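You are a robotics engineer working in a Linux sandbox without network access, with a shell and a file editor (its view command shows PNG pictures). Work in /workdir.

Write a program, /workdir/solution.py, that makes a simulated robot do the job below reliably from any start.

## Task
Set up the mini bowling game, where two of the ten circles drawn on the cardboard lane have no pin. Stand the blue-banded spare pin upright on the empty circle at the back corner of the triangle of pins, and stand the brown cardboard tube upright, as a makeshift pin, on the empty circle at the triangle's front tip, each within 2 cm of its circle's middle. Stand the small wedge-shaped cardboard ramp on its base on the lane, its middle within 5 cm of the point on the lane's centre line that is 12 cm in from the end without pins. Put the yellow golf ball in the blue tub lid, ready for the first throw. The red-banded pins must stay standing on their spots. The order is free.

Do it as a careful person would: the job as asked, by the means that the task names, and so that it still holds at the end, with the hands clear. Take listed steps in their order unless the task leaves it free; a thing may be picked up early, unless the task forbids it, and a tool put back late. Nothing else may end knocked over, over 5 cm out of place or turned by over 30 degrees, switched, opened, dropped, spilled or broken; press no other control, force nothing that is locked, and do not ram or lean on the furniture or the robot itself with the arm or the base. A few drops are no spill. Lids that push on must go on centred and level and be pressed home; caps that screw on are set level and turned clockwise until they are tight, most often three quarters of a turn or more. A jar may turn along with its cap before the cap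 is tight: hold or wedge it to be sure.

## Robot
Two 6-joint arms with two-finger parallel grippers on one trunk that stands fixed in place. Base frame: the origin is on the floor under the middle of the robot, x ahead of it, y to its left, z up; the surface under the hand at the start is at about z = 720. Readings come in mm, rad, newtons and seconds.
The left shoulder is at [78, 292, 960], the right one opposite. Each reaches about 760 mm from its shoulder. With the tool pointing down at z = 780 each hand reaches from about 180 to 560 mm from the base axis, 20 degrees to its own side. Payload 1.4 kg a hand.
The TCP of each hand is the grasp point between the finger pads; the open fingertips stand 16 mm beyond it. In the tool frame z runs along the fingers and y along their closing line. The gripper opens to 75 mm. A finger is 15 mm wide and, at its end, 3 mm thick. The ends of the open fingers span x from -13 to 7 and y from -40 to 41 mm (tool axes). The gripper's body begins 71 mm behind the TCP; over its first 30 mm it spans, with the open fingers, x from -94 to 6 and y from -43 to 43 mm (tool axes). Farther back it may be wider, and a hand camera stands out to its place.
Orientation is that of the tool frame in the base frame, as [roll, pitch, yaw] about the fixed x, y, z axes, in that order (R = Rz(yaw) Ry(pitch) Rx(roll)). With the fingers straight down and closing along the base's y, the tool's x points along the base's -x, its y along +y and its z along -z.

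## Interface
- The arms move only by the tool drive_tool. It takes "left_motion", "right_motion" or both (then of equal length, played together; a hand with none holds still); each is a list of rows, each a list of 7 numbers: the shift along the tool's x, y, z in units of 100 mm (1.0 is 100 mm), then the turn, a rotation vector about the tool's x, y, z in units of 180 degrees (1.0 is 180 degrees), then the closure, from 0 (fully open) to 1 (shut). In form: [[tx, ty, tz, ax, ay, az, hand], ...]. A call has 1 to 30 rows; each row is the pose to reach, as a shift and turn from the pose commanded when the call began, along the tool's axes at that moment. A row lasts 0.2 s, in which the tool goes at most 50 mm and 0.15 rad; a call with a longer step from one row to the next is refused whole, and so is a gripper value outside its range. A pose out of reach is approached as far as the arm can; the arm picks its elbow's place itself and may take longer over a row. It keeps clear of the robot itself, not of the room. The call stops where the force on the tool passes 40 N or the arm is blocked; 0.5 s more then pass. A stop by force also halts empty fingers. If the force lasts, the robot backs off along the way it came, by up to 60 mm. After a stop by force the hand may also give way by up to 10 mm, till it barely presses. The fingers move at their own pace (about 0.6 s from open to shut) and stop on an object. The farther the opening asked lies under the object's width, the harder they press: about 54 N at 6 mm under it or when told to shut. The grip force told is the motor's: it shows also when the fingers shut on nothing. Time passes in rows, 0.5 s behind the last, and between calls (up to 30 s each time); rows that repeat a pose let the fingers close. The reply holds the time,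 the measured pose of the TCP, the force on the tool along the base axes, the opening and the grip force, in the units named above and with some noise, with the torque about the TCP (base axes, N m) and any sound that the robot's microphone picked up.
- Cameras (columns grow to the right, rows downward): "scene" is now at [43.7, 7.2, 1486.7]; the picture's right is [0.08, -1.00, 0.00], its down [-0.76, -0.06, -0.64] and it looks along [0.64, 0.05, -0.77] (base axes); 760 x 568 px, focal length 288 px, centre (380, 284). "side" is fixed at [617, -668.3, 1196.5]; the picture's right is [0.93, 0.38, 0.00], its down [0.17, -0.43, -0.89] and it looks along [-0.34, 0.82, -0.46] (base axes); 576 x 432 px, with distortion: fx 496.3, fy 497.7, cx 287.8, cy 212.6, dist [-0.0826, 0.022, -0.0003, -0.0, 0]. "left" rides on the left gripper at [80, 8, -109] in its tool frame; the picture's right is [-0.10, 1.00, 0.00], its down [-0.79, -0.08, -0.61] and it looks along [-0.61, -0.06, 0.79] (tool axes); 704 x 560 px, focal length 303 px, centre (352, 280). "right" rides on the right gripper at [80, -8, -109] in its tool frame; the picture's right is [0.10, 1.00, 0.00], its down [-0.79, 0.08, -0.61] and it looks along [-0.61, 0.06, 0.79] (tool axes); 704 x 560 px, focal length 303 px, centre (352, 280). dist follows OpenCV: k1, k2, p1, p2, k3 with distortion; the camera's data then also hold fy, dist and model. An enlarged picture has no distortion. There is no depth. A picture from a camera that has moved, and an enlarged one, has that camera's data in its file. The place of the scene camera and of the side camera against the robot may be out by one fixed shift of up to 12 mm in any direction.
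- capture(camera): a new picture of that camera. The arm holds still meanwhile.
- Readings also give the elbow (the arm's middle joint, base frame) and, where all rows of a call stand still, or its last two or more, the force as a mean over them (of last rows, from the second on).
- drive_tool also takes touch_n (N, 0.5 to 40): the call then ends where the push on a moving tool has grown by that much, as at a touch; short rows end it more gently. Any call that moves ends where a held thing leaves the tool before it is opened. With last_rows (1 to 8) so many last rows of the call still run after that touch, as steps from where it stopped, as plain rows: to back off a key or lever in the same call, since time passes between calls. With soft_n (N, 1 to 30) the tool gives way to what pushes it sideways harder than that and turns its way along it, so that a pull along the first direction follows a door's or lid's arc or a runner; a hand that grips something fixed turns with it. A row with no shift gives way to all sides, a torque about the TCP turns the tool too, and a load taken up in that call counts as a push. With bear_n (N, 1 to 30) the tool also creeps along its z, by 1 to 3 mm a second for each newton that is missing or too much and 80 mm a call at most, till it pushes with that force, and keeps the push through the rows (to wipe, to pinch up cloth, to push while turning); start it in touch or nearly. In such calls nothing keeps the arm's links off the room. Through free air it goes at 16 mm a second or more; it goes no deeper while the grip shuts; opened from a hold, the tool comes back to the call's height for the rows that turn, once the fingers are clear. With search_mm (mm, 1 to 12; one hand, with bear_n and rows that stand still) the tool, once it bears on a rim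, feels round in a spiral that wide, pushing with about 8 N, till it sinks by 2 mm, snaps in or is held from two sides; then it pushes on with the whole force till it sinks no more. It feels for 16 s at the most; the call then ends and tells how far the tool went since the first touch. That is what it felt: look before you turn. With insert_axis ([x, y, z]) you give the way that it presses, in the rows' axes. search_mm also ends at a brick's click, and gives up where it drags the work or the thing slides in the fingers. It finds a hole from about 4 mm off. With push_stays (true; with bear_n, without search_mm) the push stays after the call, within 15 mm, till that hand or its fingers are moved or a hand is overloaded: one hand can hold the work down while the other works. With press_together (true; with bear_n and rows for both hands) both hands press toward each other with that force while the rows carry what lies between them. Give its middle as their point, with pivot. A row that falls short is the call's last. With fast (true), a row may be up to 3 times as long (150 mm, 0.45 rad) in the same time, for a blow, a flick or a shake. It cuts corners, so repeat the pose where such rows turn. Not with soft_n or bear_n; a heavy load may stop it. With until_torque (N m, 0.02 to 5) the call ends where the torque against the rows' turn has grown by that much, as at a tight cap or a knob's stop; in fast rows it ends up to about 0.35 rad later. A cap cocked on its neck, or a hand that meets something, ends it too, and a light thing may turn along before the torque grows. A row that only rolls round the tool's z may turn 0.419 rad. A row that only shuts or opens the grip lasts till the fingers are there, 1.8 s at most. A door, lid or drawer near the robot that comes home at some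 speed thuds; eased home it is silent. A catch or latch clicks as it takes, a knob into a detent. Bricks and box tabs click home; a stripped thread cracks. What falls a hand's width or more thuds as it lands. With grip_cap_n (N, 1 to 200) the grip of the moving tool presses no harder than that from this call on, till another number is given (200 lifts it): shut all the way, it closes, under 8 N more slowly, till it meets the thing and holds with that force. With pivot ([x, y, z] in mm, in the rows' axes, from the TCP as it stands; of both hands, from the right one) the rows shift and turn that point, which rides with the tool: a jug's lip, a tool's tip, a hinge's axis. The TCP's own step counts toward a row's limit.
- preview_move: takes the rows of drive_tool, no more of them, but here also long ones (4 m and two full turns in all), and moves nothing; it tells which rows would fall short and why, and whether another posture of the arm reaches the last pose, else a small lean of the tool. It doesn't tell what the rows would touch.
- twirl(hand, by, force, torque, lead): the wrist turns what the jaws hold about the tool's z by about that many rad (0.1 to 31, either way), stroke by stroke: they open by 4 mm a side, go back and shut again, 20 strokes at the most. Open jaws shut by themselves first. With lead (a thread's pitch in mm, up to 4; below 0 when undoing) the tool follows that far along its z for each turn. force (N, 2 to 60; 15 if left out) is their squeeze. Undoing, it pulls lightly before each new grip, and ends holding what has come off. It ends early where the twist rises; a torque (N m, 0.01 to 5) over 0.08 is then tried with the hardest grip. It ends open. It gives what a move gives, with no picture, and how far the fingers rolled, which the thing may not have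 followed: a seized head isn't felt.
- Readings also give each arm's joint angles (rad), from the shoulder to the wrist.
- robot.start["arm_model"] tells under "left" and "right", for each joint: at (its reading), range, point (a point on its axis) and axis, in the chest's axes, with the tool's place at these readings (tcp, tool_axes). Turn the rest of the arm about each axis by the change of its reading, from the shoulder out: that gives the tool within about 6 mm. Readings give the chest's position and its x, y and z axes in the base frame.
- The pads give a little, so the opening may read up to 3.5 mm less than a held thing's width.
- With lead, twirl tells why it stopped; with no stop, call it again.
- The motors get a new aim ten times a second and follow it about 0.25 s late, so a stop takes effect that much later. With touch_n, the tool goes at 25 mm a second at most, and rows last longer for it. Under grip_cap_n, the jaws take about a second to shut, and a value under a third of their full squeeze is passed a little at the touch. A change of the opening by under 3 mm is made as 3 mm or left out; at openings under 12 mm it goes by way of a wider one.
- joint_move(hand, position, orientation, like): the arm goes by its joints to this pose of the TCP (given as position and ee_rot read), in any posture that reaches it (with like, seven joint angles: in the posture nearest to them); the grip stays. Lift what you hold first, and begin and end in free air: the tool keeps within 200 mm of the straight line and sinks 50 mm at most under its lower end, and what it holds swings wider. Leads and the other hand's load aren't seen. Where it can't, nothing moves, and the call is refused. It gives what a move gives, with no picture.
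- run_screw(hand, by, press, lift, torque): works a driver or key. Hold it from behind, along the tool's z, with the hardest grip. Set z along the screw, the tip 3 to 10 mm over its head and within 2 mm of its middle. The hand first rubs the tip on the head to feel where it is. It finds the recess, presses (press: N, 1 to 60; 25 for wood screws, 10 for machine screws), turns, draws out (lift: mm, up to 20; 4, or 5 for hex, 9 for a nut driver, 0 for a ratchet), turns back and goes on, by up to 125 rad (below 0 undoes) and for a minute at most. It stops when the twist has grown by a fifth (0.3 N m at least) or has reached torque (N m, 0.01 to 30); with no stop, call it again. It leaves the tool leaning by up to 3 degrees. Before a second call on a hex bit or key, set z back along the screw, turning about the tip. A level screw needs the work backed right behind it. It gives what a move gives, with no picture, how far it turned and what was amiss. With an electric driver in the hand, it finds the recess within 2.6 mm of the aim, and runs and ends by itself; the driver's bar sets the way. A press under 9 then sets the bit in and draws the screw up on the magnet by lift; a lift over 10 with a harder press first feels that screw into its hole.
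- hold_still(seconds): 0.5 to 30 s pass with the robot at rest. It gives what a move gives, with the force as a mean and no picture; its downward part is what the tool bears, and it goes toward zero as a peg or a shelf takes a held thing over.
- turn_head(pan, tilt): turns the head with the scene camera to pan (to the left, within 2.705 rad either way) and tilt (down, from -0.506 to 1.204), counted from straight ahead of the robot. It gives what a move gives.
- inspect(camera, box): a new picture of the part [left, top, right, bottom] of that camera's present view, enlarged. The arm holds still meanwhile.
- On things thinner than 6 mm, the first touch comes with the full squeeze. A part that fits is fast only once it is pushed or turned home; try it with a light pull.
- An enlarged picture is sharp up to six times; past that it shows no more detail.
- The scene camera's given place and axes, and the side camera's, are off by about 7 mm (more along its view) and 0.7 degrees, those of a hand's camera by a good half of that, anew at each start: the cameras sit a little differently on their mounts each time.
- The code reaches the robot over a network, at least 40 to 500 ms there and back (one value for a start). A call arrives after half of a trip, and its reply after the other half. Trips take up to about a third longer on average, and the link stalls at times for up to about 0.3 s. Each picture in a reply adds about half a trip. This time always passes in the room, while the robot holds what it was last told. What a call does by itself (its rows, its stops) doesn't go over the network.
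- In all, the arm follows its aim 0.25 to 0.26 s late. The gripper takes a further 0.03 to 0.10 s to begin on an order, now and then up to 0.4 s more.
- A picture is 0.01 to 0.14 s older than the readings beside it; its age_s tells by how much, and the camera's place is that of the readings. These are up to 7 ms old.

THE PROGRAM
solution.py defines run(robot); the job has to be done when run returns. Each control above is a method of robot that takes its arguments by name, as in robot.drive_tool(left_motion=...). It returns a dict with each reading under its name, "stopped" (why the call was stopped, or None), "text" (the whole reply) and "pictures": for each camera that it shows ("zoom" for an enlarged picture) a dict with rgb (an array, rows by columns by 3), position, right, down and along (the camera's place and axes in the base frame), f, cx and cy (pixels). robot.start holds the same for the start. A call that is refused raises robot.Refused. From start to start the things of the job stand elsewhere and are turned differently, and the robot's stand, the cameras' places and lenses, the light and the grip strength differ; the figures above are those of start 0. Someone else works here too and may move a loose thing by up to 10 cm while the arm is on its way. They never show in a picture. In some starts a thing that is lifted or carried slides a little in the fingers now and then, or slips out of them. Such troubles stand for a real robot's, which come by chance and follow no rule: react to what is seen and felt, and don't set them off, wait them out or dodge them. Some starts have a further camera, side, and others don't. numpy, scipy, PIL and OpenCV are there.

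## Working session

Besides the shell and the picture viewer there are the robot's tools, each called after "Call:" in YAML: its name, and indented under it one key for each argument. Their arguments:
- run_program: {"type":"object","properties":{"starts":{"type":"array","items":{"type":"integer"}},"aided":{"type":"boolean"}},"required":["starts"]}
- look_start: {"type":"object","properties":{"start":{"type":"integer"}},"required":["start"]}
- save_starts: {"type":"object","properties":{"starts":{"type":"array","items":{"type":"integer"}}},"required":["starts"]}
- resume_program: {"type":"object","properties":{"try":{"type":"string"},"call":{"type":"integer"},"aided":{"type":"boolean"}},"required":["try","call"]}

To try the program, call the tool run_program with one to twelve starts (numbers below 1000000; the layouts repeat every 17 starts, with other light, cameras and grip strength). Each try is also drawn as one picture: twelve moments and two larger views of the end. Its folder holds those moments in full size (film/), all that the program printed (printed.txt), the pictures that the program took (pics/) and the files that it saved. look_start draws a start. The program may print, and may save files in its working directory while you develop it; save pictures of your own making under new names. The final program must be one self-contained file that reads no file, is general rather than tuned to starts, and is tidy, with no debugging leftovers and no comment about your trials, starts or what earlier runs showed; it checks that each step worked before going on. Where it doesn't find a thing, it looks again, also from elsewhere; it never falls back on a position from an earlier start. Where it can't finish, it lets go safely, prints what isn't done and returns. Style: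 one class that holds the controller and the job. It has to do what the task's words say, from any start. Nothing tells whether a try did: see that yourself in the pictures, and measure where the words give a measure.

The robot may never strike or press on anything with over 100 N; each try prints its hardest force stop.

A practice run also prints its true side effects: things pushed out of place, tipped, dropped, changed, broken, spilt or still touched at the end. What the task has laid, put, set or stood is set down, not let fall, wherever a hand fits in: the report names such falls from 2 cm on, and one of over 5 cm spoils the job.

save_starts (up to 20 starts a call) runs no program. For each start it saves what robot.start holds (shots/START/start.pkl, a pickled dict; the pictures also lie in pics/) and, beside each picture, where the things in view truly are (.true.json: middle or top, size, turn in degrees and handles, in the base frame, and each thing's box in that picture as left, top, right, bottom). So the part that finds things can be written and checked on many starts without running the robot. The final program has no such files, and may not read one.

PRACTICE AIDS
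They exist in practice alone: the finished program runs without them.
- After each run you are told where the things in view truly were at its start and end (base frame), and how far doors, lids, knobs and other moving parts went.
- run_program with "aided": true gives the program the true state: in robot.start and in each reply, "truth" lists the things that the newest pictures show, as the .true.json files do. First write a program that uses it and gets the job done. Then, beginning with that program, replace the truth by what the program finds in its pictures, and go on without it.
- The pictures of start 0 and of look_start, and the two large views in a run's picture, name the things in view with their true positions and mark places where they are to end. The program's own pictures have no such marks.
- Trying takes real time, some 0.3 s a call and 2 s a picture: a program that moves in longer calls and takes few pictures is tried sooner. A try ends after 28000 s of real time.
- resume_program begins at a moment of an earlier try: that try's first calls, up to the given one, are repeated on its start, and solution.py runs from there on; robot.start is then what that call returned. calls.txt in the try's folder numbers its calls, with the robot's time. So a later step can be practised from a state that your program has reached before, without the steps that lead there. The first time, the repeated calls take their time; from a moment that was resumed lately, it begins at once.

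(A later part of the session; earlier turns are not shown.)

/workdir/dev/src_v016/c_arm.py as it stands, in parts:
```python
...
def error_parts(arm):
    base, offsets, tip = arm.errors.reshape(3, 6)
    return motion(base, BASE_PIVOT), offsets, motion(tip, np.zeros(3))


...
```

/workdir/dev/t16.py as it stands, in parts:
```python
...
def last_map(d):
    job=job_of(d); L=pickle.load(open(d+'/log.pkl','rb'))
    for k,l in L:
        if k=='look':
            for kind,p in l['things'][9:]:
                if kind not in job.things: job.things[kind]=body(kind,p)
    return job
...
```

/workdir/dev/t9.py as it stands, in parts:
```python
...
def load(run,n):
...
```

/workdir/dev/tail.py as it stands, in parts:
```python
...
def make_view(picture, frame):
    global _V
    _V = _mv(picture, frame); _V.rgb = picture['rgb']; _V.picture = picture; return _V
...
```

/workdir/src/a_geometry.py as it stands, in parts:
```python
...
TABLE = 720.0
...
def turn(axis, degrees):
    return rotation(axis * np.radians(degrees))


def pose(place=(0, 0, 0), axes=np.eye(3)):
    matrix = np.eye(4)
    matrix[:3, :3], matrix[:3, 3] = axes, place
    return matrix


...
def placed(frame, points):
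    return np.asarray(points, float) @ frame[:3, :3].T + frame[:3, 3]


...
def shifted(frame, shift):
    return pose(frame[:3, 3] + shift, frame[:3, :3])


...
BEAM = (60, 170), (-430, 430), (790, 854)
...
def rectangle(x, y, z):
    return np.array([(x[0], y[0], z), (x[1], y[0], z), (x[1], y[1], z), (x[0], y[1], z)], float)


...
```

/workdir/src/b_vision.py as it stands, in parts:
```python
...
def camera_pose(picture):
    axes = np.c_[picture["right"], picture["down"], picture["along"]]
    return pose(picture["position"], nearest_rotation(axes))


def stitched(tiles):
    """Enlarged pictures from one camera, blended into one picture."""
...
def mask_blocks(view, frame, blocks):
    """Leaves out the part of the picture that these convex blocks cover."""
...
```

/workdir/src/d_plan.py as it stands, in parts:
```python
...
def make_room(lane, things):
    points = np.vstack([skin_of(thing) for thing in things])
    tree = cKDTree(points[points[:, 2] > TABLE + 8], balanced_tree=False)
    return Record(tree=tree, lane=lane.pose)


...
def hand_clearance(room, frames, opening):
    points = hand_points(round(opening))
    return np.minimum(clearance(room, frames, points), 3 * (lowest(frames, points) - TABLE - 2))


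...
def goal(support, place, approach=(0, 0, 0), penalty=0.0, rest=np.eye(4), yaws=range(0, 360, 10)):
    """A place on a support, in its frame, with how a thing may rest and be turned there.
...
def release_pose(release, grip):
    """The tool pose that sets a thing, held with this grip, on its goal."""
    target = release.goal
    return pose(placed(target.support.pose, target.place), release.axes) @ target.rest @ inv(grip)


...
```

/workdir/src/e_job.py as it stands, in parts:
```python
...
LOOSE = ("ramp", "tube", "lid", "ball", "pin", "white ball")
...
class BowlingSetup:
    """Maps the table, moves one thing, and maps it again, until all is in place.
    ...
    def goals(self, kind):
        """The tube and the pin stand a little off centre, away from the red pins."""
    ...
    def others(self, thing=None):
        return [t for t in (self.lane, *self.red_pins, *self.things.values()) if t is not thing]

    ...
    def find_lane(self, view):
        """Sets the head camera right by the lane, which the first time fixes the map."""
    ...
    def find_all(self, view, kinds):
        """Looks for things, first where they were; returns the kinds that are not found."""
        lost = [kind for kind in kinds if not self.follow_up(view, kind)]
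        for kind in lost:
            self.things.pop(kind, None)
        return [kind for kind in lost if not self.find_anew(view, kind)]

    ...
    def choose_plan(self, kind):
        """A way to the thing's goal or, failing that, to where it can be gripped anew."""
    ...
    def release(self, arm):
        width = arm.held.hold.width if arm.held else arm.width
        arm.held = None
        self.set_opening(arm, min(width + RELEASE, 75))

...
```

Call:
run_program:
  starts: [972652,279805,429305,610901,118695,644530,282885,19706,819713,246551,459832,316482]

```text
start 972652: the program ran to its end; ended at 405 s after 198 calls; force stops 0; side effects: none; picture: runs/021_start972652/film.png
truly, at the start (base frame, mm): blue-banded spare pin middle [385.0, 273.0, 762.0], turned 165.0 degrees; cardboard tube middle [392.0, 185.0, 770.0], turned 15.0 degrees; front pin spot top [613.0, 180.0, 723.0], turned 90.0 degrees; small trial ramp middle [430.0, -80.0, 770.0], turned 90.0 degrees; head of the lane top [613.0, -13.0, 723.0], turned 90.0 degrees; golf ball middle [314.0, 148.0, 741.0], turned 32.0 degrees; blue tub lid top [319.0, -10.0, 724.0], turned 75.0 degrees; tub lid middle [319.0, -10.0, 729.0], turned 75.0 degrees; golf ball middle [320.0, -250.0, 741.0], turned 90.0 degrees; bowling pin middle [568.0, 258.0, 766.0], turned -70.0 degrees; bowling pin middle [590.0, 219.0, 766.0], turned 170.0 degrees; bowling pin middle [590.0, 297.0, 766.0], turned 50.0 degrees; bowling pin middle [613.0, 258.0, 766.0], turned -110.0 degrees; bowling pin middle [635.0, 219.0, 766.0], turned 130.0 degrees; bowling lane middle [613.0, 120.0, 772.0], turned 90.0 degrees; bowling pin middle [635.0, 297.0, 766.0], turned 10.0 degrees
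truly, at the end (base frame, mm): blue-banded spare pin middle [548.0, 299.0, 766.0], turned 167.0 degrees; cardboard tube middle [616.0, 173.0, 773.0], turned 16.0 degrees; front pin spot top [613.0, 180.0, 723.0], turned 90.0 degrees; small trial ramp middle [612.0, -4.0, 774.0], turned 70.0 degrees; head of the lane top [613.0, -13.0, 723.0], turned 90.0 degrees; golf ball middle [321.0, -13.0, 745.0], turned 31.0 degrees; blue tub lid top [319.0, -10.0, 724.0], turned 75.0 degrees; golf ball middle [320.0, -250.0, 741.0], turned 90.0 degrees
While standing the ramp on the head of the lane: the ramp is no longer where it was
The bowling game is set up.

start 279805: the program ran to its end; ended at 342 s after 183 calls; force stops 0; side effects: none; picture: runs/021_start279805/film.png
truly, at the start (base frame, mm): blue-banded spare pin middle [345.0, 248.0, 762.0], turned -106.0 degrees; cardboard tube middle [354.0, 154.0, 770.0], turned 109.0 degrees; front pin spot top [563.0, 180.0, 723.0], turned 90.0 degrees; small trial ramp middle [395.0, -109.0, 770.0], turned -98.0 degrees; head of the lane top [563.0, -13.0, 723.0], turned 90.0 degrees; golf ball middle [377.0, 67.0, 741.0], turned 140.0 degrees; blue tub lid top [225.0, -84.0, 724.0], turned 88.0 degrees; tub lid middle [225.0, -84.0, 729.0], turned 88.0 degrees; golf ball middle [270.0, -250.0, 741.0], turned 90.0 degrees; bowling pin middle [518.0, 258.0, 766.0], turned -70.0 degrees; bowling pin middle [540.0, 219.0, 766.0], turned 170.0 degrees; tapered cardboard offcut middle [541.0, -164.0, 722.0], turned 170.0 degrees; bowling pin middle [540.0, 297.0, 766.0], turned 50.0 degrees; bowling pin middle [563.0, 258.0, 766.0], turned -110.0 degrees; bowling pin middle [585.0, 219.0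, 766.0], turned 130.0 degrees; bowling lane middle [563.0, 120.0, 772.0], turned 90.0 degrees
truly, at the end (base frame, mm): blue-banded spare pin middle [497.0, 300.0, 766.0], turned -116.0 degrees; left corner spot top [495.0, 297.0, 723.0], turned 90.0 degrees; cardboard tube middle [563.0, 171.0, 773.0], turned 65.0 degrees; front pin spot top [563.0, 180.0, 723.0], turned 90.0 degrees; small trial ramp middle [565.0, -6.0, 774.0], turned -80.0 degrees; head of the lane top [563.0, -13.0, 723.0], turned 90.0 degrees; golf ball middle [225.0, -84.0, 745.0], turned 39.0 degrees; blue tub lid top [225.0, -84.0, 724.0], turned 88.0 degrees; golf ball middle [270.0, -250.0, 741.0], turned 90.0 degrees; tub lid middle [225.0, -84.0, 729.0], turned 88.0 degrees; bowling pin middle [518.0, 258.0, 766.0], turned -70.0 degrees; bowling pin middle [540.0, 297.0, 766.0], turned 50.0 degrees; bowling pin middle [540.0, 219.0, 766.0], turned 170.0 degrees; bowling pin middle [563.0, 258.0, 766.0], turned -110.0 degrees
The bowling game is set up.

start 429305: the program ran to its end; ended at 385 s after 190 calls; force stops 0; side effects: none; picture: runs/021_start429305/film.png
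truly, at the start (base frame, mm): blue-banded spare pin middle [378.0, 255.0, 762.0], turned 88.0 degrees; cardboard tube middle [387.0, 194.0, 770.0], turned -65.0 degrees; front pin spot top [613.0, 180.0, 723.0], turned 90.0 degrees; small trial ramp middle [439.0, -52.0, 770.0], turned 81.0 degrees; head of the lane top [613.0, -13.0, 723.0], turned 90.0 degrees; golf ball middle [311.0, 115.0, 741.0], turned 69.0 degrees; blue tub lid top [283.0, -112.0, 724.0], turned -94.0 degrees; tub lid middle [283.0, -112.0, 729.0], turned -94.0 degrees; golf ball middle [320.0, -250.0, 741.0], turned 90.0 degrees; bowling pin middle [568.0, 258.0, 766.0], turned -70.0 degrees; bowling pin middle [590.0, 219.0, 766.0], turned 170.0 degrees; bowling pin middle [590.0, 297.0, 766.0], turned 50.0 degrees; bowling pin middle [613.0, 258.0, 766.0], turned -110.0 degrees; bowling pin middle [635.0, 219.0, 766.0], turned 130.0 degrees; bowling pin middle [635.0, 297.0, 766.0], turned 10.0 degrees; bowling lane middle [613.0, 120.0, 772.0], turned 90.0 degrees
truly, at the end (base frame, mm): blue-banded spare pin middle [548.0, 299.0, 766.0], turned 98.0 degrees; cardboard tube middle [606.0, 174.0, 773.0], turned -22.0 degrees; front pin spot top [613.0, 180.0, 723.0], turned 90.0 degrees; small trial ramp middle [612.0, -5.0, 774.0], turned 70.0 degrees; head of the lane top [613.0, -13.0, 723.0], turned 90.0 degrees; golf ball middle [283.0, -113.0, 745.0], turned 38.0 degrees; blue tub lid top [283.0, -112.0, 724.0], turned -94.0 degrees; golf ball middle [320.0, -250.0, 741.0], turned 90.0 degrees; tub lid middle [283.0, -112.0, 729.0], turned -94.0 degrees
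The bowling game is set up.

start 610901: the program ran to its end; ended at 375 s after 191 calls; force stops 0; side effects: none; picture: runs/021_start610901/film.png
truly, at the start (base frame, mm): blue-banded spare pin middle [368.0, 258.0, 762.0], turned 167.0 degrees; cardboard tube middle [372.0, 168.0, 770.0], turned -66.0 degrees; front pin spot top [613.0, 180.0, 723.0], turned 90.0 degrees; small trial ramp middle [430.0, -80.0, 770.0], turned 90.0 degrees; head of the lane top [613.0, -13.0, 723.0], turned 90.0 degrees; golf ball middle [393.0, 83.0, 741.0], turned 73.0 degrees; blue tub lid top [303.0, -79.0, 724.0], turned 17.0 degrees; tub lid middle [303.0, -79.0, 729.0], turned 17.0 degrees; golf ball middle [320.0, -250.0, 741.0], turned 90.0 degrees; bowling pin middle [568.0, 258.0, 766.0], turned -70.0 degrees; bowling pin middle [590.0, 219.0, 766.0], turned 170.0 degrees; bowling pin middle [591.0, 297.0, 766.0], turned 50.0 degrees; bowling pin middle [613.0, 258.0, 766.0], turned -110.0 degrees; bowling pin middle [636.0, 219.0, 766.0], turned 130.0 degrees; bowling lane middle [613.0, 120.0, 772.0], turned 90.0 degrees; bowling pin middle [636.0, 297.0, 766.0], turned 10.0 degrees
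truly, at the end (base frame, mm): blue-banded spare pin middle [546.0, 301.0, 766.0], turned 156.0 degrees; cardboard tube middle [613.0, 173.0, 773.0], turned -56.0 degrees; front pin spot top [613.0, 180.0, 723.0], turned 90.0 degrees; small trial ramp middle [615.0, -7.0, 774.0], turned 59.0 degrees; head of the lane top [613.0, -13.0, 723.0], turned 90.0 degrees; golf ball middle [300.0, -75.0, 745.0], turned 73.0 degrees; blue tub lid top [303.0, -79.0, 724.0], turned 17.0 degrees; golf ball middle [320.0, -250.0, 741.0], turned 90.0 degrees; tub lid middle [303.0, -79.0, 729.0], turned 17.0 degrees
The bowling game is set up.

start 118695: the program ran to its end; ended at 449 s after 193 calls; force stops 0; side effects: none; picture: runs/021_start118695/film.png
truly, at the start (base frame, mm): blue-banded spare pin middle [367.0, 243.0, 762.0], turned 81.0 degrees; cardboard tube middle [364.0, 159.0, 770.0], turned 15.0 degrees; front pin spot top [613.0, 180.0, 723.0], turned 90.0 degrees; small trial ramp middle [447.0, -70.0, 770.0], turned -86.0 degrees; head of the lane top [613.0, -13.0, 723.0], turned 90.0 degrees; golf ball middle [355.0, 42.0, 741.0], turned 90.0 degrees; blue tub lid top [338.0, -148.0, 724.0], turned -4.0 degrees; tub lid middle [338.0, -148.0, 729.0], turned -4.0 degrees; golf ball middle [320.0, -250.0, 741.0], turned 90.0 degrees; bowling pin middle [568.0, 258.0, 766.0], turned -70.0 degrees; bowling pin middle [590.0, 219.0, 766.0], turned 170.0 degrees; bowling pin middle [590.0, 297.0, 766.0], turned 50.0 degrees; bowling pin middle [613.0, 258.0, 766.0], turned -110.0 degrees; bowling pin middle [635.0, 219.0, 766.0], turned 130.0 degrees; bowling lane middle [613.0, 120.0, 772.0], turned 90.0 degrees; bowling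 pin middle [635.0, 297.0, 766.0], turned 10.0 degrees
truly, at the end (base frame, mm): blue-banded spare pin middle [549.0, 300.0, 766.0], turned 73.0 degrees; left corner spot top [546.0, 297.0, 723.0], turned 90.0 degrees; cardboard tube middle [613.0, 168.0, 773.0], turned -25.0 degrees; front pin spot top [613.0, 180.0, 723.0], turned 90.0 degrees; small trial ramp middle [613.0, -4.0, 774.0], turned -70.0 degrees; head of the lane top [613.0, -13.0, 723.0], turned 90.0 degrees; golf ball middle [337.0, -148.0, 745.0], turned 89.0 degrees; blue tub lid top [338.0, -148.0, 724.0], turned -4.0 degrees; golf ball middle [320.0, -250.0, 741.0], turned 90.0 degrees; tub lid middle [338.0, -148.0, 729.0], turned -4.0 degrees
The bowling game is set up.

start 644530: the program ran to its end; ended at 331 s after 182 calls; force stops 0; side effects: none; picture: runs/021_start644530/film.png
truly, at the start (base frame, mm): blue-banded spare pin middle [311.0, 319.0, 762.0], turned 23.0 degrees; left corner spot top [495.0, 347.0, 723.0], turned 90.0 degrees; cardboard tube middle [317.0, 209.0, 770.0], turned -40.0 degrees; front pin spot top [563.0, 230.0, 723.0], turned 90.0 degrees; small trial ramp middle [380.0, -91.0, 770.0], turned 108.0 degrees; head of the lane top [563.0, 37.0, 723.0], turned 90.0 degrees; golf ball middle [230.0, 141.0, 741.0], turned -66.0 degrees; blue tub lid top [233.0, -57.0, 724.0], turned 1.0 degrees; tub lid middle [233.0, -57.0, 729.0], turned 1.0 degrees; golf ball middle [270.0, -200.0, 741.0], turned 90.0 degrees; bowling pin middle [518.0, 308.0, 766.0], turned -70.0 degrees; bowling pin middle [540.0, 269.0, 766.0], turned 170.0 degrees; bowling pin middle [540.0, 347.0, 766.0], turned 50.0 degrees; bowling pin middle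 [563.0, 308.0, 766.0], turned -110.0 degrees; bowling lane middle [563.0, 170.0, 772.0], turned 90.0 degrees; bowling pin middle [585.0, 269.0, 766.0], turned 130.0 degrees
truly, at the end (base frame, mm): blue-banded spare pin middle [494.0, 353.0, 766.0], turned 33.0 degrees; left corner spot top [495.0, 347.0, 723.0], turned 90.0 degrees; cardboard tube middle [563.0, 221.0, 773.0], turned -47.0 degrees; front pin spot top [563.0, 230.0, 723.0], turned 90.0 degrees; small trial ramp middle [565.0, 45.0, 774.0], turned 80.0 degrees; head of the lane top [563.0, 37.0, 723.0], turned 90.0 degrees; golf ball middle [236.0, -60.0, 745.0], turned -56.0 degrees; blue tub lid top [233.0, -57.0, 724.0], turned 1.0 degrees; golf ball middle [270.0, -200.0, 741.0], turned 90.0 degrees; tub lid middle [233.0, -57.0, 729.0], turned 1.0 degrees; bowling pin middle [518.0, 308.0, 766.0], turned -70.0 degrees; bowling pin middle [540.0, 347.0, 766.0], turned 50.0 degrees; bowling pin middle [540.0, 269.0, 766.0], turned 170.0 degrees; bowling pin middle [563.0, 308.0, 766.0], turned -110.0 degrees
The bowling game is set up.

start 282885: the program ran to its end; ended at 630 s after 322 calls; force stops 0; side effects: none; picture: runs/021_start282885/film.png
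truly, at the start (base frame, mm): blue-banded spare pin middle [361.0, 267.0, 762.0], turned 65.0 degrees; cardboard tube middle [343.0, 185.0, 770.0], turned -25.0 degrees; front pin spot top [563.0, 180.0, 723.0], turned 90.0 degrees; small trial ramp middle [399.0, 15.0, 770.0], turned 82.0 degrees; head of the lane top [563.0, -13.0, 723.0], turned 90.0 degrees; golf ball middle [213.0, 89.0, 741.0], turned -173.0 degrees; blue tub lid top [243.0, -144.0, 724.0], turned -87.0 degrees; tub lid middle [243.0, -144.0, 729.0], turned -87.0 degrees; bowling pin middle [518.0, 258.0, 766.0], turned -70.0 degrees; bowling pin middle [540.0, 297.0, 766.0], turned 50.0 degrees; golf ball middle [270.0, -250.0, 741.0], turned 90.0 degrees; bowling pin middle [540.0, 219.0, 766.0], turned 170.0 degrees; bowling pin middle [563.0, 258.0, 766.0], turned -110.0 degrees; bowling pin middle [585.0, 297.0, 766.0], turned 10.0 degrees; bowling pin middle [585.0, 219.0, 766.0], turned 130.0 degrees; bowling pin middle [608.0, 258.0, 766.0], turned -150.0 degrees
truly, at the end (base frame, mm): blue-banded spare pin middle [498.0, 299.0, 766.0], turned 64.0 degrees; cardboard tube middle [565.0, 173.0, 773.0], turned -54.0 degrees; front pin spot top [563.0, 180.0, 723.0], turned 90.0 degrees; small trial ramp middle [565.0, -4.0, 774.0], turned 80.0 degrees; head of the lane top [563.0, -13.0, 723.0], turned 90.0 degrees; golf ball middle [213.0, 89.0, 741.0], turned -173.0 degrees; blue tub lid top [243.0, -144.0, 724.0], turned -87.0 degrees; golf ball middle [270.0, -250.0, 741.0], turned 90.0 degrees; tub lid middle [243.0, -144.0, 729.0], turned -87.0 degrees; bowling pin middle [518.0, 258.0, 766.0], turned -70.0 degrees; bowling pin middle [540.0, 297.0, 766.0], turned 50.0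 degrees; bowling pin middle [540.0, 219.0, 766.0], turned 170.0 degrees; bowling pin middle [563.0, 258.0, 766.0], turned -110.0 degrees; bowling pin middle [585.0, 297.0, 766.0], turned 10.0 degrees
No clear way is found for putting the yellow ball in the lid.
No clear way is found for putting the yellow ball in the lid.
Not done: putting the yellow ball in the lid.

start 19706: the program ran to its end; ended at 413 s after 208 calls; force stops 0; side effects: none; picture: runs/021_start19706/film.png
truly, at the start (base frame, mm): blue-banded spare pin middle [345.0, 272.0, 762.0], turned 33.0 degrees; cardboard tube middle [341.0, 196.0, 770.0], turned 73.0 degrees; front pin spot top [563.0, 180.0, 723.0], turned 90.0 degrees; small trial ramp middle [392.0, -46.0, 770.0], turned 104.0 degrees; head of the lane top [563.0, -13.0, 723.0], turned 90.0 degrees; golf ball middle [224.0, 127.0, 741.0], turned 65.0 degrees; blue tub lid top [246.0, -90.0, 724.0], turned 125.0 degrees; tub lid middle [246.0, -90.0, 729.0], turned 125.0 degrees; bowling pin middle [518.0, 258.0, 766.0], turned -70.0 degrees; golf ball middle [270.0, -250.0, 741.0], turned 90.0 degrees; bowling pin middle [540.0, 219.0, 766.0], turned 170.0 degrees; bowling pin middle [541.0, 297.0, 766.0], turned 50.0 degrees; bowling pin middle [563.0, 258.0, 766.0], turned -110.0 degrees; bowling pin middle [586.0, 219.0, 766.0], turned 130.0 degrees; bowling lane middle [563.0, 120.0, 772.0], turned 90.0 degrees; bowling pin middle [586.0, 297.0, 766.0], turned 10.0 degrees
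truly, at the end (base frame, mm): blue-banded spare pin middle [500.0, 298.0, 766.0], turned 8.0 degrees; left corner spot top [496.0, 297.0, 723.0], turned 90.0 degrees; cardboard tube middle [564.0, 171.0, 773.0], turned 24.0 degrees; front pin spot top [563.0, 180.0, 723.0], turned 90.0 degrees; small trial ramp middle [564.0, -8.0, 774.0], turned 79.0 degrees; head of the lane top [563.0, -13.0, 723.0], turned 90.0 degrees; golf ball middle [246.0, -93.0, 745.0], turned 115.0 degrees; blue tub lid top [246.0, -90.0, 724.0], turned 125.0 degrees; golf ball middle [270.0, -250.0, 741.0], turned 90.0 degrees; tub lid middle [246.0, -90.0, 729.0], turned 125.0 degrees; bowling pin middle [518.0, 258.0, 766.0], turned -70.0 degrees; bowling pin middle [541.0, 297.0, 766.0], turned 50.0 degrees; bowling pin middle [541.0, 219.0, 766.0], turned 170.0 degrees
While standing the ramp on the head of the lane: the ramp is no longer where it was
The bowling game is set up.

start 819713: the program ran to its end; ended at 434 s after 204 calls; force stops 0; side effects: none; picture: runs/021_start819713/film.png
truly, at the start (base frame, mm): blue-banded spare pin middle [364.0, 266.0, 762.0], turned 130.0 degrees; cardboard tube middle [374.0, 191.0, 770.0], turned 140.0 degrees; front pin spot top [613.0, 180.0, 723.0], turned 90.0 degrees; small trial ramp middle [430.0, -80.0, 770.0], turned 90.0 degrees; head of the lane top [613.0, -13.0, 723.0], turned 90.0 degrees; golf ball middle [255.0, 185.0, 741.0], turned 139.0 degrees; blue tub lid top [312.0, -113.0, 724.0], turned -72.0 degrees; tub lid middle [312.0, -113.0, 729.0], turned -72.0 degrees; golf ball middle [320.0, -250.0, 741.0], turned 90.0 degrees; bowling pin middle [568.0, 258.0, 766.0], turned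 -70.0 degrees; bowling pin middle [590.0, 219.0, 766.0], turned 170.0 degrees; bowling pin middle [590.0, 297.0, 766.0], turned 50.0 degrees; bowling pin middle [613.0, 258.0, 766.0], turned -110.0 degrees; bowling pin middle [635.0, 219.0, 766.0], turned 130.0 degrees; bowling lane middle [613.0, 120.0, 772.0], turned 90.0 degrees; tapered cardboard offcut middle [591.0, -164.0, 722.0], turned 170.0 degrees
truly, at the end (base frame, mm): blue-banded spare pin middle [547.0, 302.0, 766.0], turned 110.0 degrees; cardboard tube middle [615.0, 173.0, 773.0], turned 160.0 degrees; front pin spot top [613.0, 180.0, 723.0], turned 90.0 degrees; small trial ramp middle [614.0, -8.0, 774.0], turned 70.0 degrees; head of the lane top [613.0, -13.0, 723.0], turned 90.0 degrees; golf ball middle [316.0, -112.0, 745.0], turned -144.0 degrees; blue tub lid top [310.0, -111.0, 724.0], turned -72.0 degrees; golf ball middle [320.0, -250.0, 741.0], turned 90.0 degrees; tub lid middle [310.0, -111.0, 729.0], turned -72.0 degrees; bowling pin middle [568.0, 258.0, 766.0], turned -70.0 degrees
While standing the ramp on the head of the lane: the ramp is no longer where it was
The bowling game is set up.

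start 246551: the program ran to its end; ended at 445 s after 186 calls; force stops 0; side effects: none; picture: runs/021_start246551/film.png
truly, at the start (base frame, mm): blue-banded spare pin middle [392.0, 268.0, 762.0], turned 108.0 degrees; cardboard tube middle [400.0, 176.0, 770.0], turned 13.0 degrees; front pin spot top [613.0, 180.0, 723.0], turned 90.0 degrees; small trial ramp middle [430.0, -80.0, 770.0], turned 90.0 degrees; head of the lane top [613.0, -13.0, 723.0], turned 90.0 degrees; golf ball middle [293.0, 181.0, 741.0], turned 108.0 degrees; blue tub lid top [325.0, -93.0, 724.0], turned 1.0 degrees; tub lid middle [325.0, -93.0, 729.0], turned 1.0 degrees; golf ball middle [320.0, -250.0, 741.0], turned 90.0 degrees; bowling pin middle [568.0, 258.0, 766.0], turned -70.0 degrees; bowling pin middle [590.0, 219.0, 766.0], turned 170.0 degrees; bowling pin middle [590.0, 297.0, 766.0], turned 50.0 degrees; bowling pin middle [613.0, 258.0, 766.0], turned -110.0 degrees; bowling pin middle [635.0, 219.0, 766.0], turned 130.0 degrees; bowling lane middle [613.0, 120.0, 772.0], turned 90.0 degrees; bowling pin middle [635.0, 297.0, 766.0], turned 10.0 degrees
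truly, at the end (base frame, mm): blue-banded spare pin middle [547.0, 299.0, 766.0], turned 97.0 degrees; cardboard tube middle [616.0, 172.0, 773.0], turned 14.0 degrees; front pin spot top [613.0, 180.0, 723.0], turned 90.0 degrees; small trial ramp middle [616.0, -7.0, 774.0], turned 70.0 degrees; head of the lane top [613.0, -13.0, 723.0], turned 90.0 degrees; golf ball middle [324.0, -92.0, 745.0], turned 128.0 degrees; blue tub lid top [325.0, -93.0, 724.0], turned 1.0 degrees; golf ball middle [320.0, -250.0, 741.0], turned 90.0 degrees; tub lid middle [325.0, -93.0, 729.0], turned 1.0 degrees
The bowling game is set up.

start 459832: the program ran to its end; ended at 415 s after 190 calls; force stops 0; side effects: none; picture: runs/021_start459832/film.png
truly, at the start (base frame, mm): blue-banded spare pin middle [410.0, 306.0, 762.0], turned -41.0 degrees; left corner spot top [595.0, 347.0, 723.0], turned 90.0 degrees; cardboard tube middle [398.0, 200.0, 770.0], turned -80.0 degrees; front pin spot top [663.0, 230.0, 723.0], turned 90.0 degrees; small trial ramp middle [496.0, 53.0, 770.0], turned 82.0 degrees; head of the lane top [663.0, 37.0, 723.0], turned 90.0 degrees; golf ball middle [409.0, 60.0, 741.0], turned -79.0 degrees; blue tub lid top [341.0, -100.0, 724.0], turned 178.0 degrees; tub lid middle [341.0, -100.0, 729.0], turned 178.0 degrees; golf ball middle [370.0, -200.0, 741.0], turned 90.0 degrees; bowling pin middle [618.0, 308.0, 766.0], turned -70.0 degrees; bowling pin middle [640.0, 269.0, 766.0], turned 170.0 degrees; bowling pin middle [640.0, 347.0, 766.0], turned 50.0 degrees; bowling pin middle [663.0, 308.0, 766.0], turned -110.0 degrees
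truly, at the end (base frame, mm): blue-banded spare pin middle [597.0, 351.0, 766.0], turned -41.0 degrees; left corner spot top [595.0, 347.0, 723.0], turned 90.0 degrees; cardboard tube middle [666.0, 220.0, 773.0], turned -82.0 degrees; front pin spot top [663.0, 230.0, 723.0], turned 90.0 degrees; small trial ramp middle [665.0, 45.0, 774.0], turned 60.0 degrees; head of the lane top [663.0, 37.0, 723.0], turned 90.0 degrees; golf ball middle [341.0, -102.0, 745.0], turned -39.0 degrees; blue tub lid top [341.0, -100.0, 724.0], turned 178.0 degrees; golf ball middle [370.0, -200.0, 741.0], turned 90.0 degrees; tub lid middle [341.0, -100.0, 729.0], turned 178.0 degrees
The bowling game is set up.

start 316482: the program ran to its end; ended at 407 s after 187 calls; force stops 0; side effects: none; picture: runs/021_start316482/film.png
truly, at the start (base frame, mm): blue-banded spare pin middle [441.0, 325.0, 762.0], turned -116.0 degrees; cardboard tube middle [423.0, 222.0, 770.0], turned 169.0 degrees; front pin spot top [663.0, 230.0, 723.0], turned 90.0 degrees; small trial ramp middle [480.0, -30.0, 770.0], turned 90.0 degrees; head of the lane top [663.0, 37.0, 723.0], turned 90.0 degrees; golf ball middle [318.0, 133.0, 741.0], turned 49.0 degrees; blue tub lid top [361.0, -4.0, 724.0], turned 179.0 degrees; tub lid middle [361.0, -4.0, 729.0], turned 179.0 degrees; golf ball middle [370.0, -200.0, 741.0], turned 90.0 degrees; tapered cardboard offcut middle [641.0, -114.0, 722.0], turned 170.0 degrees; bowling pin middle [618.0, 308.0, 766.0], turned -70.0 degrees; bowling pin middle [640.0, 269.0, 766.0], turned 170.0 degrees; bowling pin middle [640.0, 347.0, 766.0], turned 50.0 degrees
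truly, at the end (base frame, mm): blue-banded spare pin middle [597.0, 353.0, 766.0], turned -116.0 degrees; cardboard tube middle [665.0, 223.0, 773.0], turned 159.0 degrees; front pin spot top [663.0, 230.0, 723.0], turned 90.0 degrees; small trial ramp middle [664.0, 45.0, 774.0], turned 59.0 degrees; head of the lane top [663.0, 37.0, 723.0], turned 90.0 degrees; golf ball middle [360.0, -3.0, 745.0], turned 49.0 degrees; blue tub lid top [361.0, -4.0, 724.0], turned 179.0 degrees; golf ball middle [370.0, -200.0, 741.0], turned 90.0 degrees
The bowling game is set up.
```

```bash
cd /workdir && R=runs/021_start282885; awk '{print $4}' $R/calls.txt | uniq -c | tail -32 | awk '{printf "%s x%s, ", $2,$1}'; echo; for d in runs/016_start1025 runs/018_start2011 runs/013_start39; do grep -h -E 'PLAN ball|preview refused' $d/trace.txt; grep -h find_all $d/trace.txt | tail -2 | head -1 | grep -o -E ' ball \[[^;]*;'; done; ls $R/pics/*.png | tail -22 | xargs -n1 basename | tr '\n' ' '
```

```text
capture x1, drive_tool x1, capture x1, drive_tool x1, turn_head x1, capture x1, inspect x6, turn_head x1, capture x1, inspect x9, turn_head x1, capture x1, inspect x9, drive_tool x1, capture x1, drive_tool x1, capture x1, drive_tool x1, turn_head x1, capture x1, inspect x6, turn_head x1, capture x1, inspect x9, turn_head x1, capture x1, inspect x9, drive_tool x1, capture x1, drive_tool x1, capture x1, drive_tool x1, 
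PLAN ball right [213.4  83.2 745.4] h-10 t-35 -> [0. 0. 3.] h30 t-35 merit 30.5 z 789.0 25s
 ball [ 270.8 -255.7  720.2] y-0 l0 1.00;
 ball [214.2  83.1 719.9] y0 l0 1.00;
PLAN ball right [214.3  87.1 745.4] h-10 t-35 -> [0. 0. 3.] h30 t-35 merit 30.6 z 789.0 27s
 ball [ 271.7 -252.2  720.4] y0 l0 1.00;
 ball [215.   87.  719.9] y0 l0 1.00;
PLAN ball right [223.8  78.1 744. ] h-10 t-35 -> [0. 0. 3.] h30 t-35 merit 31.3 z 781.0 55s
 ball [ 278.2 -261.5  721.4] y-0 l0 1.00;
 ball [224.5  78.  718.5] y0 l0 1.00;
331_scene.png 332_zoom.png 333_zoom.png 334_zoom.png 335_zoom.png 336_zoom.png 337_zoom.png 338_zoom.png 339_zoom.png 340_zoom.png 342_scene.png 343_zoom.png 344_zoom.png 345_zoom.png 346_zoom.png 347_zoom.png 348_zoom.png 349_zoom.png 350_zoom.png 351_zoom.png 353_left.png 355_left.png 
```

View /workdir/runs/021_start282885/film.png

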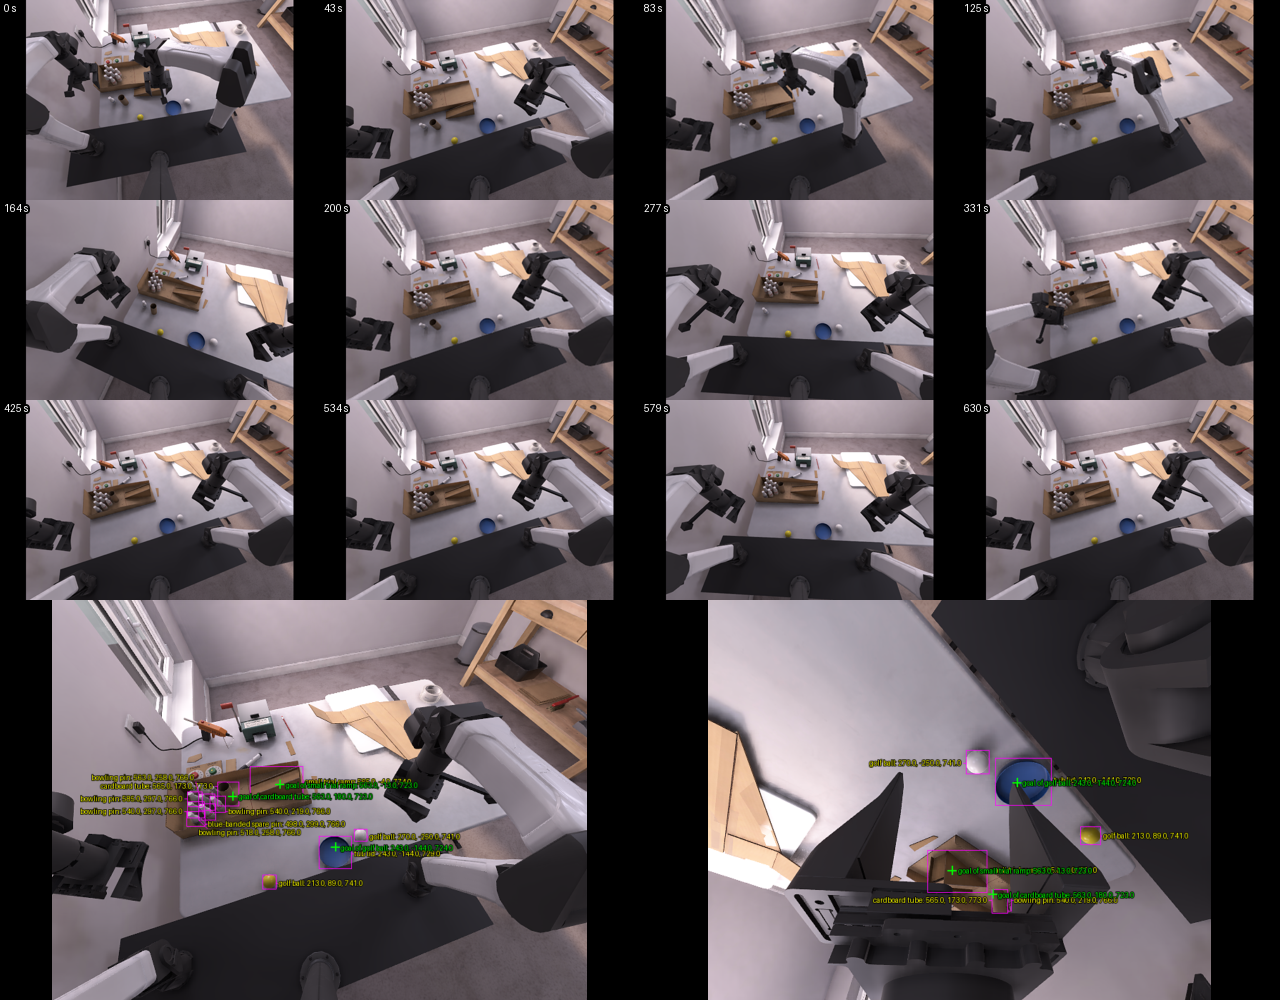

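```bash
cd /workdir/dev && cat > t18.py <<'E'
from t16 import *
def end_map(d):
    job=last_map(d)
    for k in ('ramp','tube','pin'):
        g=job.goals(k)[0]; job.things[k].pose=job.lane.pose@pose(g.place)
    return job
def one(a):
    d,dx,dy=a; job=end_map(d); t=time.time()
    for k in ('ball','lid','white ball'): job.things[k].pose=shifted(job.things[k].pose,(dx,dy,0))
    with contextlib.redirect_stdout(io.StringIO()): r=job.choose_plan('ball')
    out='%s %d %d ball %s lid %s: '%(d[-9:],dx,dy,job.things['ball'].pose[:2,3].round(),job.things['lid'].pose[:2,3].round())
    if not r: return out+'NONE %.0fs'%(time.time()-t)
    end=release_pose(r.release,r.grip); room=make_room(job.lane,job.others(job.things['ball']))
    return out+'%s %s > %s %s g%.0f,%.0f merit %.1f %.0fs'%(r.arm.name,ht(r.grasp),ht(end),r.release.goal.place,hand_clearance(room,r.grasp[None],65)[0],hand_clearance(room,end[None],56)[0],r.merit,time.time()-t)
if __name__=='__main__':
    with Pool(2) as p:
        for o in p.imap(one,[('/workdir/runs/'+d,dx,dy) for d in sys.argv[1].split(',') for dx,dy in eval(sys.argv[2])]): print(o,flush=True)
E
export OMP_NUM_THREADS=1 OPENBLAS_NUM_THREADS=1; timeout 500 python t18.py 018_start2011 '[(0,0),(-5,0),(-10,0),(-15,0),(-20,0),(-25,0),(-10,15),(-10,-15)]'
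```

```text
start2011 0 0 ball [215.  85.] lid [ 244. -146.]: right h-10 t-35 > h30 t-35 [0. 0. 3.] g20,12 merit 30.3 7s
start2011 -5 0 ball [210.  85.] lid [ 239. -146.]: right h-10 t-35 > h30 t-35 [0. 0. 3.] g18,12 merit 29.9 7s
start2011 -10 0 ball [205.  85.] lid [ 234. -146.]: right h-10 t-35 > h30 t-35 [0. 0. 3.] g16,12 merit 29.4 8s
start2011 -15 0 ball [200.  85.] lid [ 229. -146.]: right h-10 t-35 > h40 t-35 [0. 0. 3.] g15,12 merit 29.0 7s
start2011 -20 0 ball [195.  85.] lid [ 224. -146.]: left h0 t-35 > h-50 t-35 [ 80. 260.   0.] g14,24 merit 31.2 17s
start2011 -25 0 ball [190.  85.] lid [ 219. -146.]: NONE 9s
start2011 -10 15 ball [205. 100.] lid [ 234. -131.]: right h-10 t-35 > h30 t-35 [0. 0. 3.] g16,12 merit 29.3 8s
start2011 -10 -15 ball [205.  70.] lid [ 234. -161.]: right h-10 t-35 > h20 t-35 [0. 0. 3.] g16,12 merit 29.5 7s
```

```bash
cd /workdir/dev && cat > t19.py <<'E'
# map from the first head pictures of a try
from common import *
import json; from PIL import Image
def pic(f):
    j=json.load(open(f[:-4]+'.json')); j['rgb']=np.array(Image.open(f).convert('RGB')); return j
d=sys.argv[1]; fs=sorted(glob.glob(d+'/pics/*_zoom.png')); n0=int(fs[0].split('/')[-1][:3]); first=[f for i,f in enumerate(fs) if int(f.split('/')[-1][:3])==n0+i]
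p=stitched([pic(f) for f in first]); view=make_view(p,camera_pose(p)); mask_blocks(view,pose(12*X),[[rectangle(*BEAM[:2],z) for z in BEAM[2]]])
job=BowlingSetup.__new__(BowlingSetup); job.lane=None; job.things={}; job.red_pins=[]
print(job.find_lane(view),job.lane.pose[:3,3]); print(job.find_all(view,list(LOOSE)),{k:t.pose[:3,3].round() for k,t in job.things.items()})
E
python t19.py ../runs/021_start282885
```

```text
True [538.03 121.37 720.  ]
['ball'] {'ramp': array([374.,  16., 721.]), 'tube': array([317., 185., 720.]), 'lid': array([ 219., -144.,  720.]), 'pin': array([334., 266., 721.]), 'white ball': array([ 247., -250.,  721.])}
```

```bash
cd /workdir/dev && cat > t20.py <<'E'
from common import *
LX={}
for d in sorted(glob.glob('/workdir/runs/01[368]_*')):
    L=[l for k,l in pickle.load(open(d+'/log.pkl','rb')) if k=='look']
    lane=L[0]['things'][0][1]; n=int(d.split('start')[1])%17
    tx={0:613,1:613,2:563,3:563,4:613,5:563,6:613,7:613,8:563,9:663,10:663,11:663,12:563,13:663,14:613,15:563,16:663}
    tx=min((563,613,663),key=lambda x:abs(x-lane[0,3]-3)); ty=min((120,170),key=lambda y:abs(y-lane[1,3]))
    true=lane@inv(pose((tx,ty,TABLE),turn(Z,90))); p=np.array([170,0,820.])
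    out='%s true %s'%(d[-9:],(placed(true,p)-p).round())
    for name in ('left','right'):
        own=[l['arm'] for l in L if l['arm']['name']==name]
        for a in own[1:2]+own[-1:]:
            out+='  %s %s'%(name[0],(placed(error_parts(Record(**a))[0],p)-placed(true,p)).round().astype(int))
    print(out)
E
python t20.py
```

```text
_start101 true [ 4. 12.  0.]  l [1 2 3]  l [ 4 -4  1]  r [-1 -4 -1]  r [-5  0 -2]
_start215 true [-15.  -2.   0.]  l [7 1 1]  l [10  2  1]  r [ 7 -7  2]  r [ 7 -1  5]
_start333 true [-7. -0. -0.]  l [ 3 -3 -1]  l [ 2  1 -1]  r [-1 -1 -1]  r [-5  1 -1]
3_start34 true [-5. -1. -0.]  l [ 1 -3  0]  l [ 0  1 -2]  r [-2  1  2]  r [-2 -3  4]
3_start36 true [ 6. -7.  0.]  l [-2  4  0]  l [ 1  3 -2]  r [-1  2  0]  r [-1 -1 -1]
3_start39 true [ 11. -11.  -0.]  l [-4  2 -1]  l [-7 -1 -1]  r [-6  4  0]  r [-5  3 -2]
start4444 true [-5.  9.  0.]  l [ 1 -1  1]  l [ 4  1 -1]  r [-1  0 -1]  r [-7  1 -1]
3_start47 true [-4. -2.  0.]  l [4 9 2]  l [11  0  0]
3_start49 true [10. -6. -0.]  l [-4  2 -1]  l [-5  2 -2]  r [-7  5 -1]  r [-9  2 -2]
3_start50 true [-8. -6.  0.]  l [5 9 2]  l [6 1 0]  r [3 3 0]  r [ 0  4 -2]
3_start52 true [-3. -4.  0.]  l [4 7 2]  l [15  5 -2]  r [0 0 2]  r [2 0 3]
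3_start60 true [8. 3. 0.]  l [1 2 2]  l [12 -2 -4]  r [-4 -2  1]  r [-2 -3  1]
start1020 true [2. 8. 0.]  l [-3 -5 -1]  l [-5 -1 -2]  r [-3  0 -1]  r [ 0 -2 -1]
start1021 true [-11.  11.   0.]  l [6 3 2]  l [12  4 -4]  r [ 3 -4  0]  r [ 5 -3  0]
start1022 true [-5. -6.  0.]  l [ 2  2 -1]  l [ 3  3 -2]  r [1 1 1]  r [-1 -1 -2]
start1023 true [-13.  -4.   0.]  l [3 2 0]  l [ 5  2 -3]  r [ 4  2 -1]  r [ 2  2 -2]
start1024 true [ 3. -7. -0.]  l [-3  2 -1]  l [-10   0   0]  r [-2  3  1]  r [-4  1  3]
start1025 true [ 2. -6.  0.]  l [-2  0 -2]  l [-5  0 -4]  r [-2  5  0]  r [-1  1 -2]
start1026 true [-16.  -4.   0.]  l [6 7 1]  l [ 6  1 -1]  r [5 3 0]  r [ 7  0 -1]
start1027 true [-2. -8.  0.]  l [ 2  4 -1]  l [ 8  4 -1]  r [-3  4 -1]  r [-12   3  -2]
start1028 true [-11.  -5.   0.]  l [6 7 1]  l [7 0 1]  r [5 0 1]  r [ 4 -2  0]
start1029 true [ 4. -6.  0.]  l [3 6 1]  l [13 -1 -4]  r [-2  1  1]  r [0 1 0]
start1030 true [11.  3. -0.]  l [-4 -3  0]  l [-6 -1  3]  r [-6 -1 -2]  r [-5 -2 -1]
start1031 true [17.  9. -0.]  l [-6 -1  1]  l [ 2 -1 -1]  r [ -2 -10   1]  r [ 3 -1  1]
start1036 true [-1.  0.  0.]  l [3 6 2]  l [5 1 0]  r [-1  0  1]  r [-3  1 -1]
start2001 true [13. -7. -0.]  l [-5  8  3]  l [11  5  2]  r [-4  5  2]  r [-1  0  1]
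start2002 true [-5. -4.  0.]  l [5 8 2]  l [11 -1  0]
start2003 true [-1. -0.  0.]  l [2 6 1]  l [ 9  0 -3]  r [-1  2 -1]  r [-6  2  0]
start2004 true [-0.  2. -0.]  l [-1  0 -2]  l [-4  2 -3]  r [-2  2 -2]  r [-6 -1 -2]
start2005 true [ 7. -6. -0.]  l [0 9 2]  l [ 3  0 -1]  r [-1  3  0]  r [-2  1 -2]
start2006 true [-3.  1.  0.]  l [ 0 -3 -1]  l [-3  1 -1]  r [-3  2  0]  r [-5  1  2]
start2007 true [ 3. -9. -0.]  l [1 9 2]  l [14  5 -2]  r [-2  3  2]  r [0 2 2]
start2008 true [15. -6. -0.]  l [-6  3  0]  l [ 0  2 -3]  r [-5  2  0]  r [-4  0 -1]
start2009 true [  9. -12.  -0.]  l [-3  4  1]  l [ 3  4 -1]  r [-4  5  0]  r [-3  0 -2]
start2010 true [-1. -4.  0.]  l [-2  1 -2]  l [-12   2  -2]  r [0 3 1]  r [-1  3  4]
start2011 true [ 3. -2. -0.]  l [-2 -1  0]  l [-6 -2 -3]  r [-2  3  1]  r [ 0  2 -1]
```

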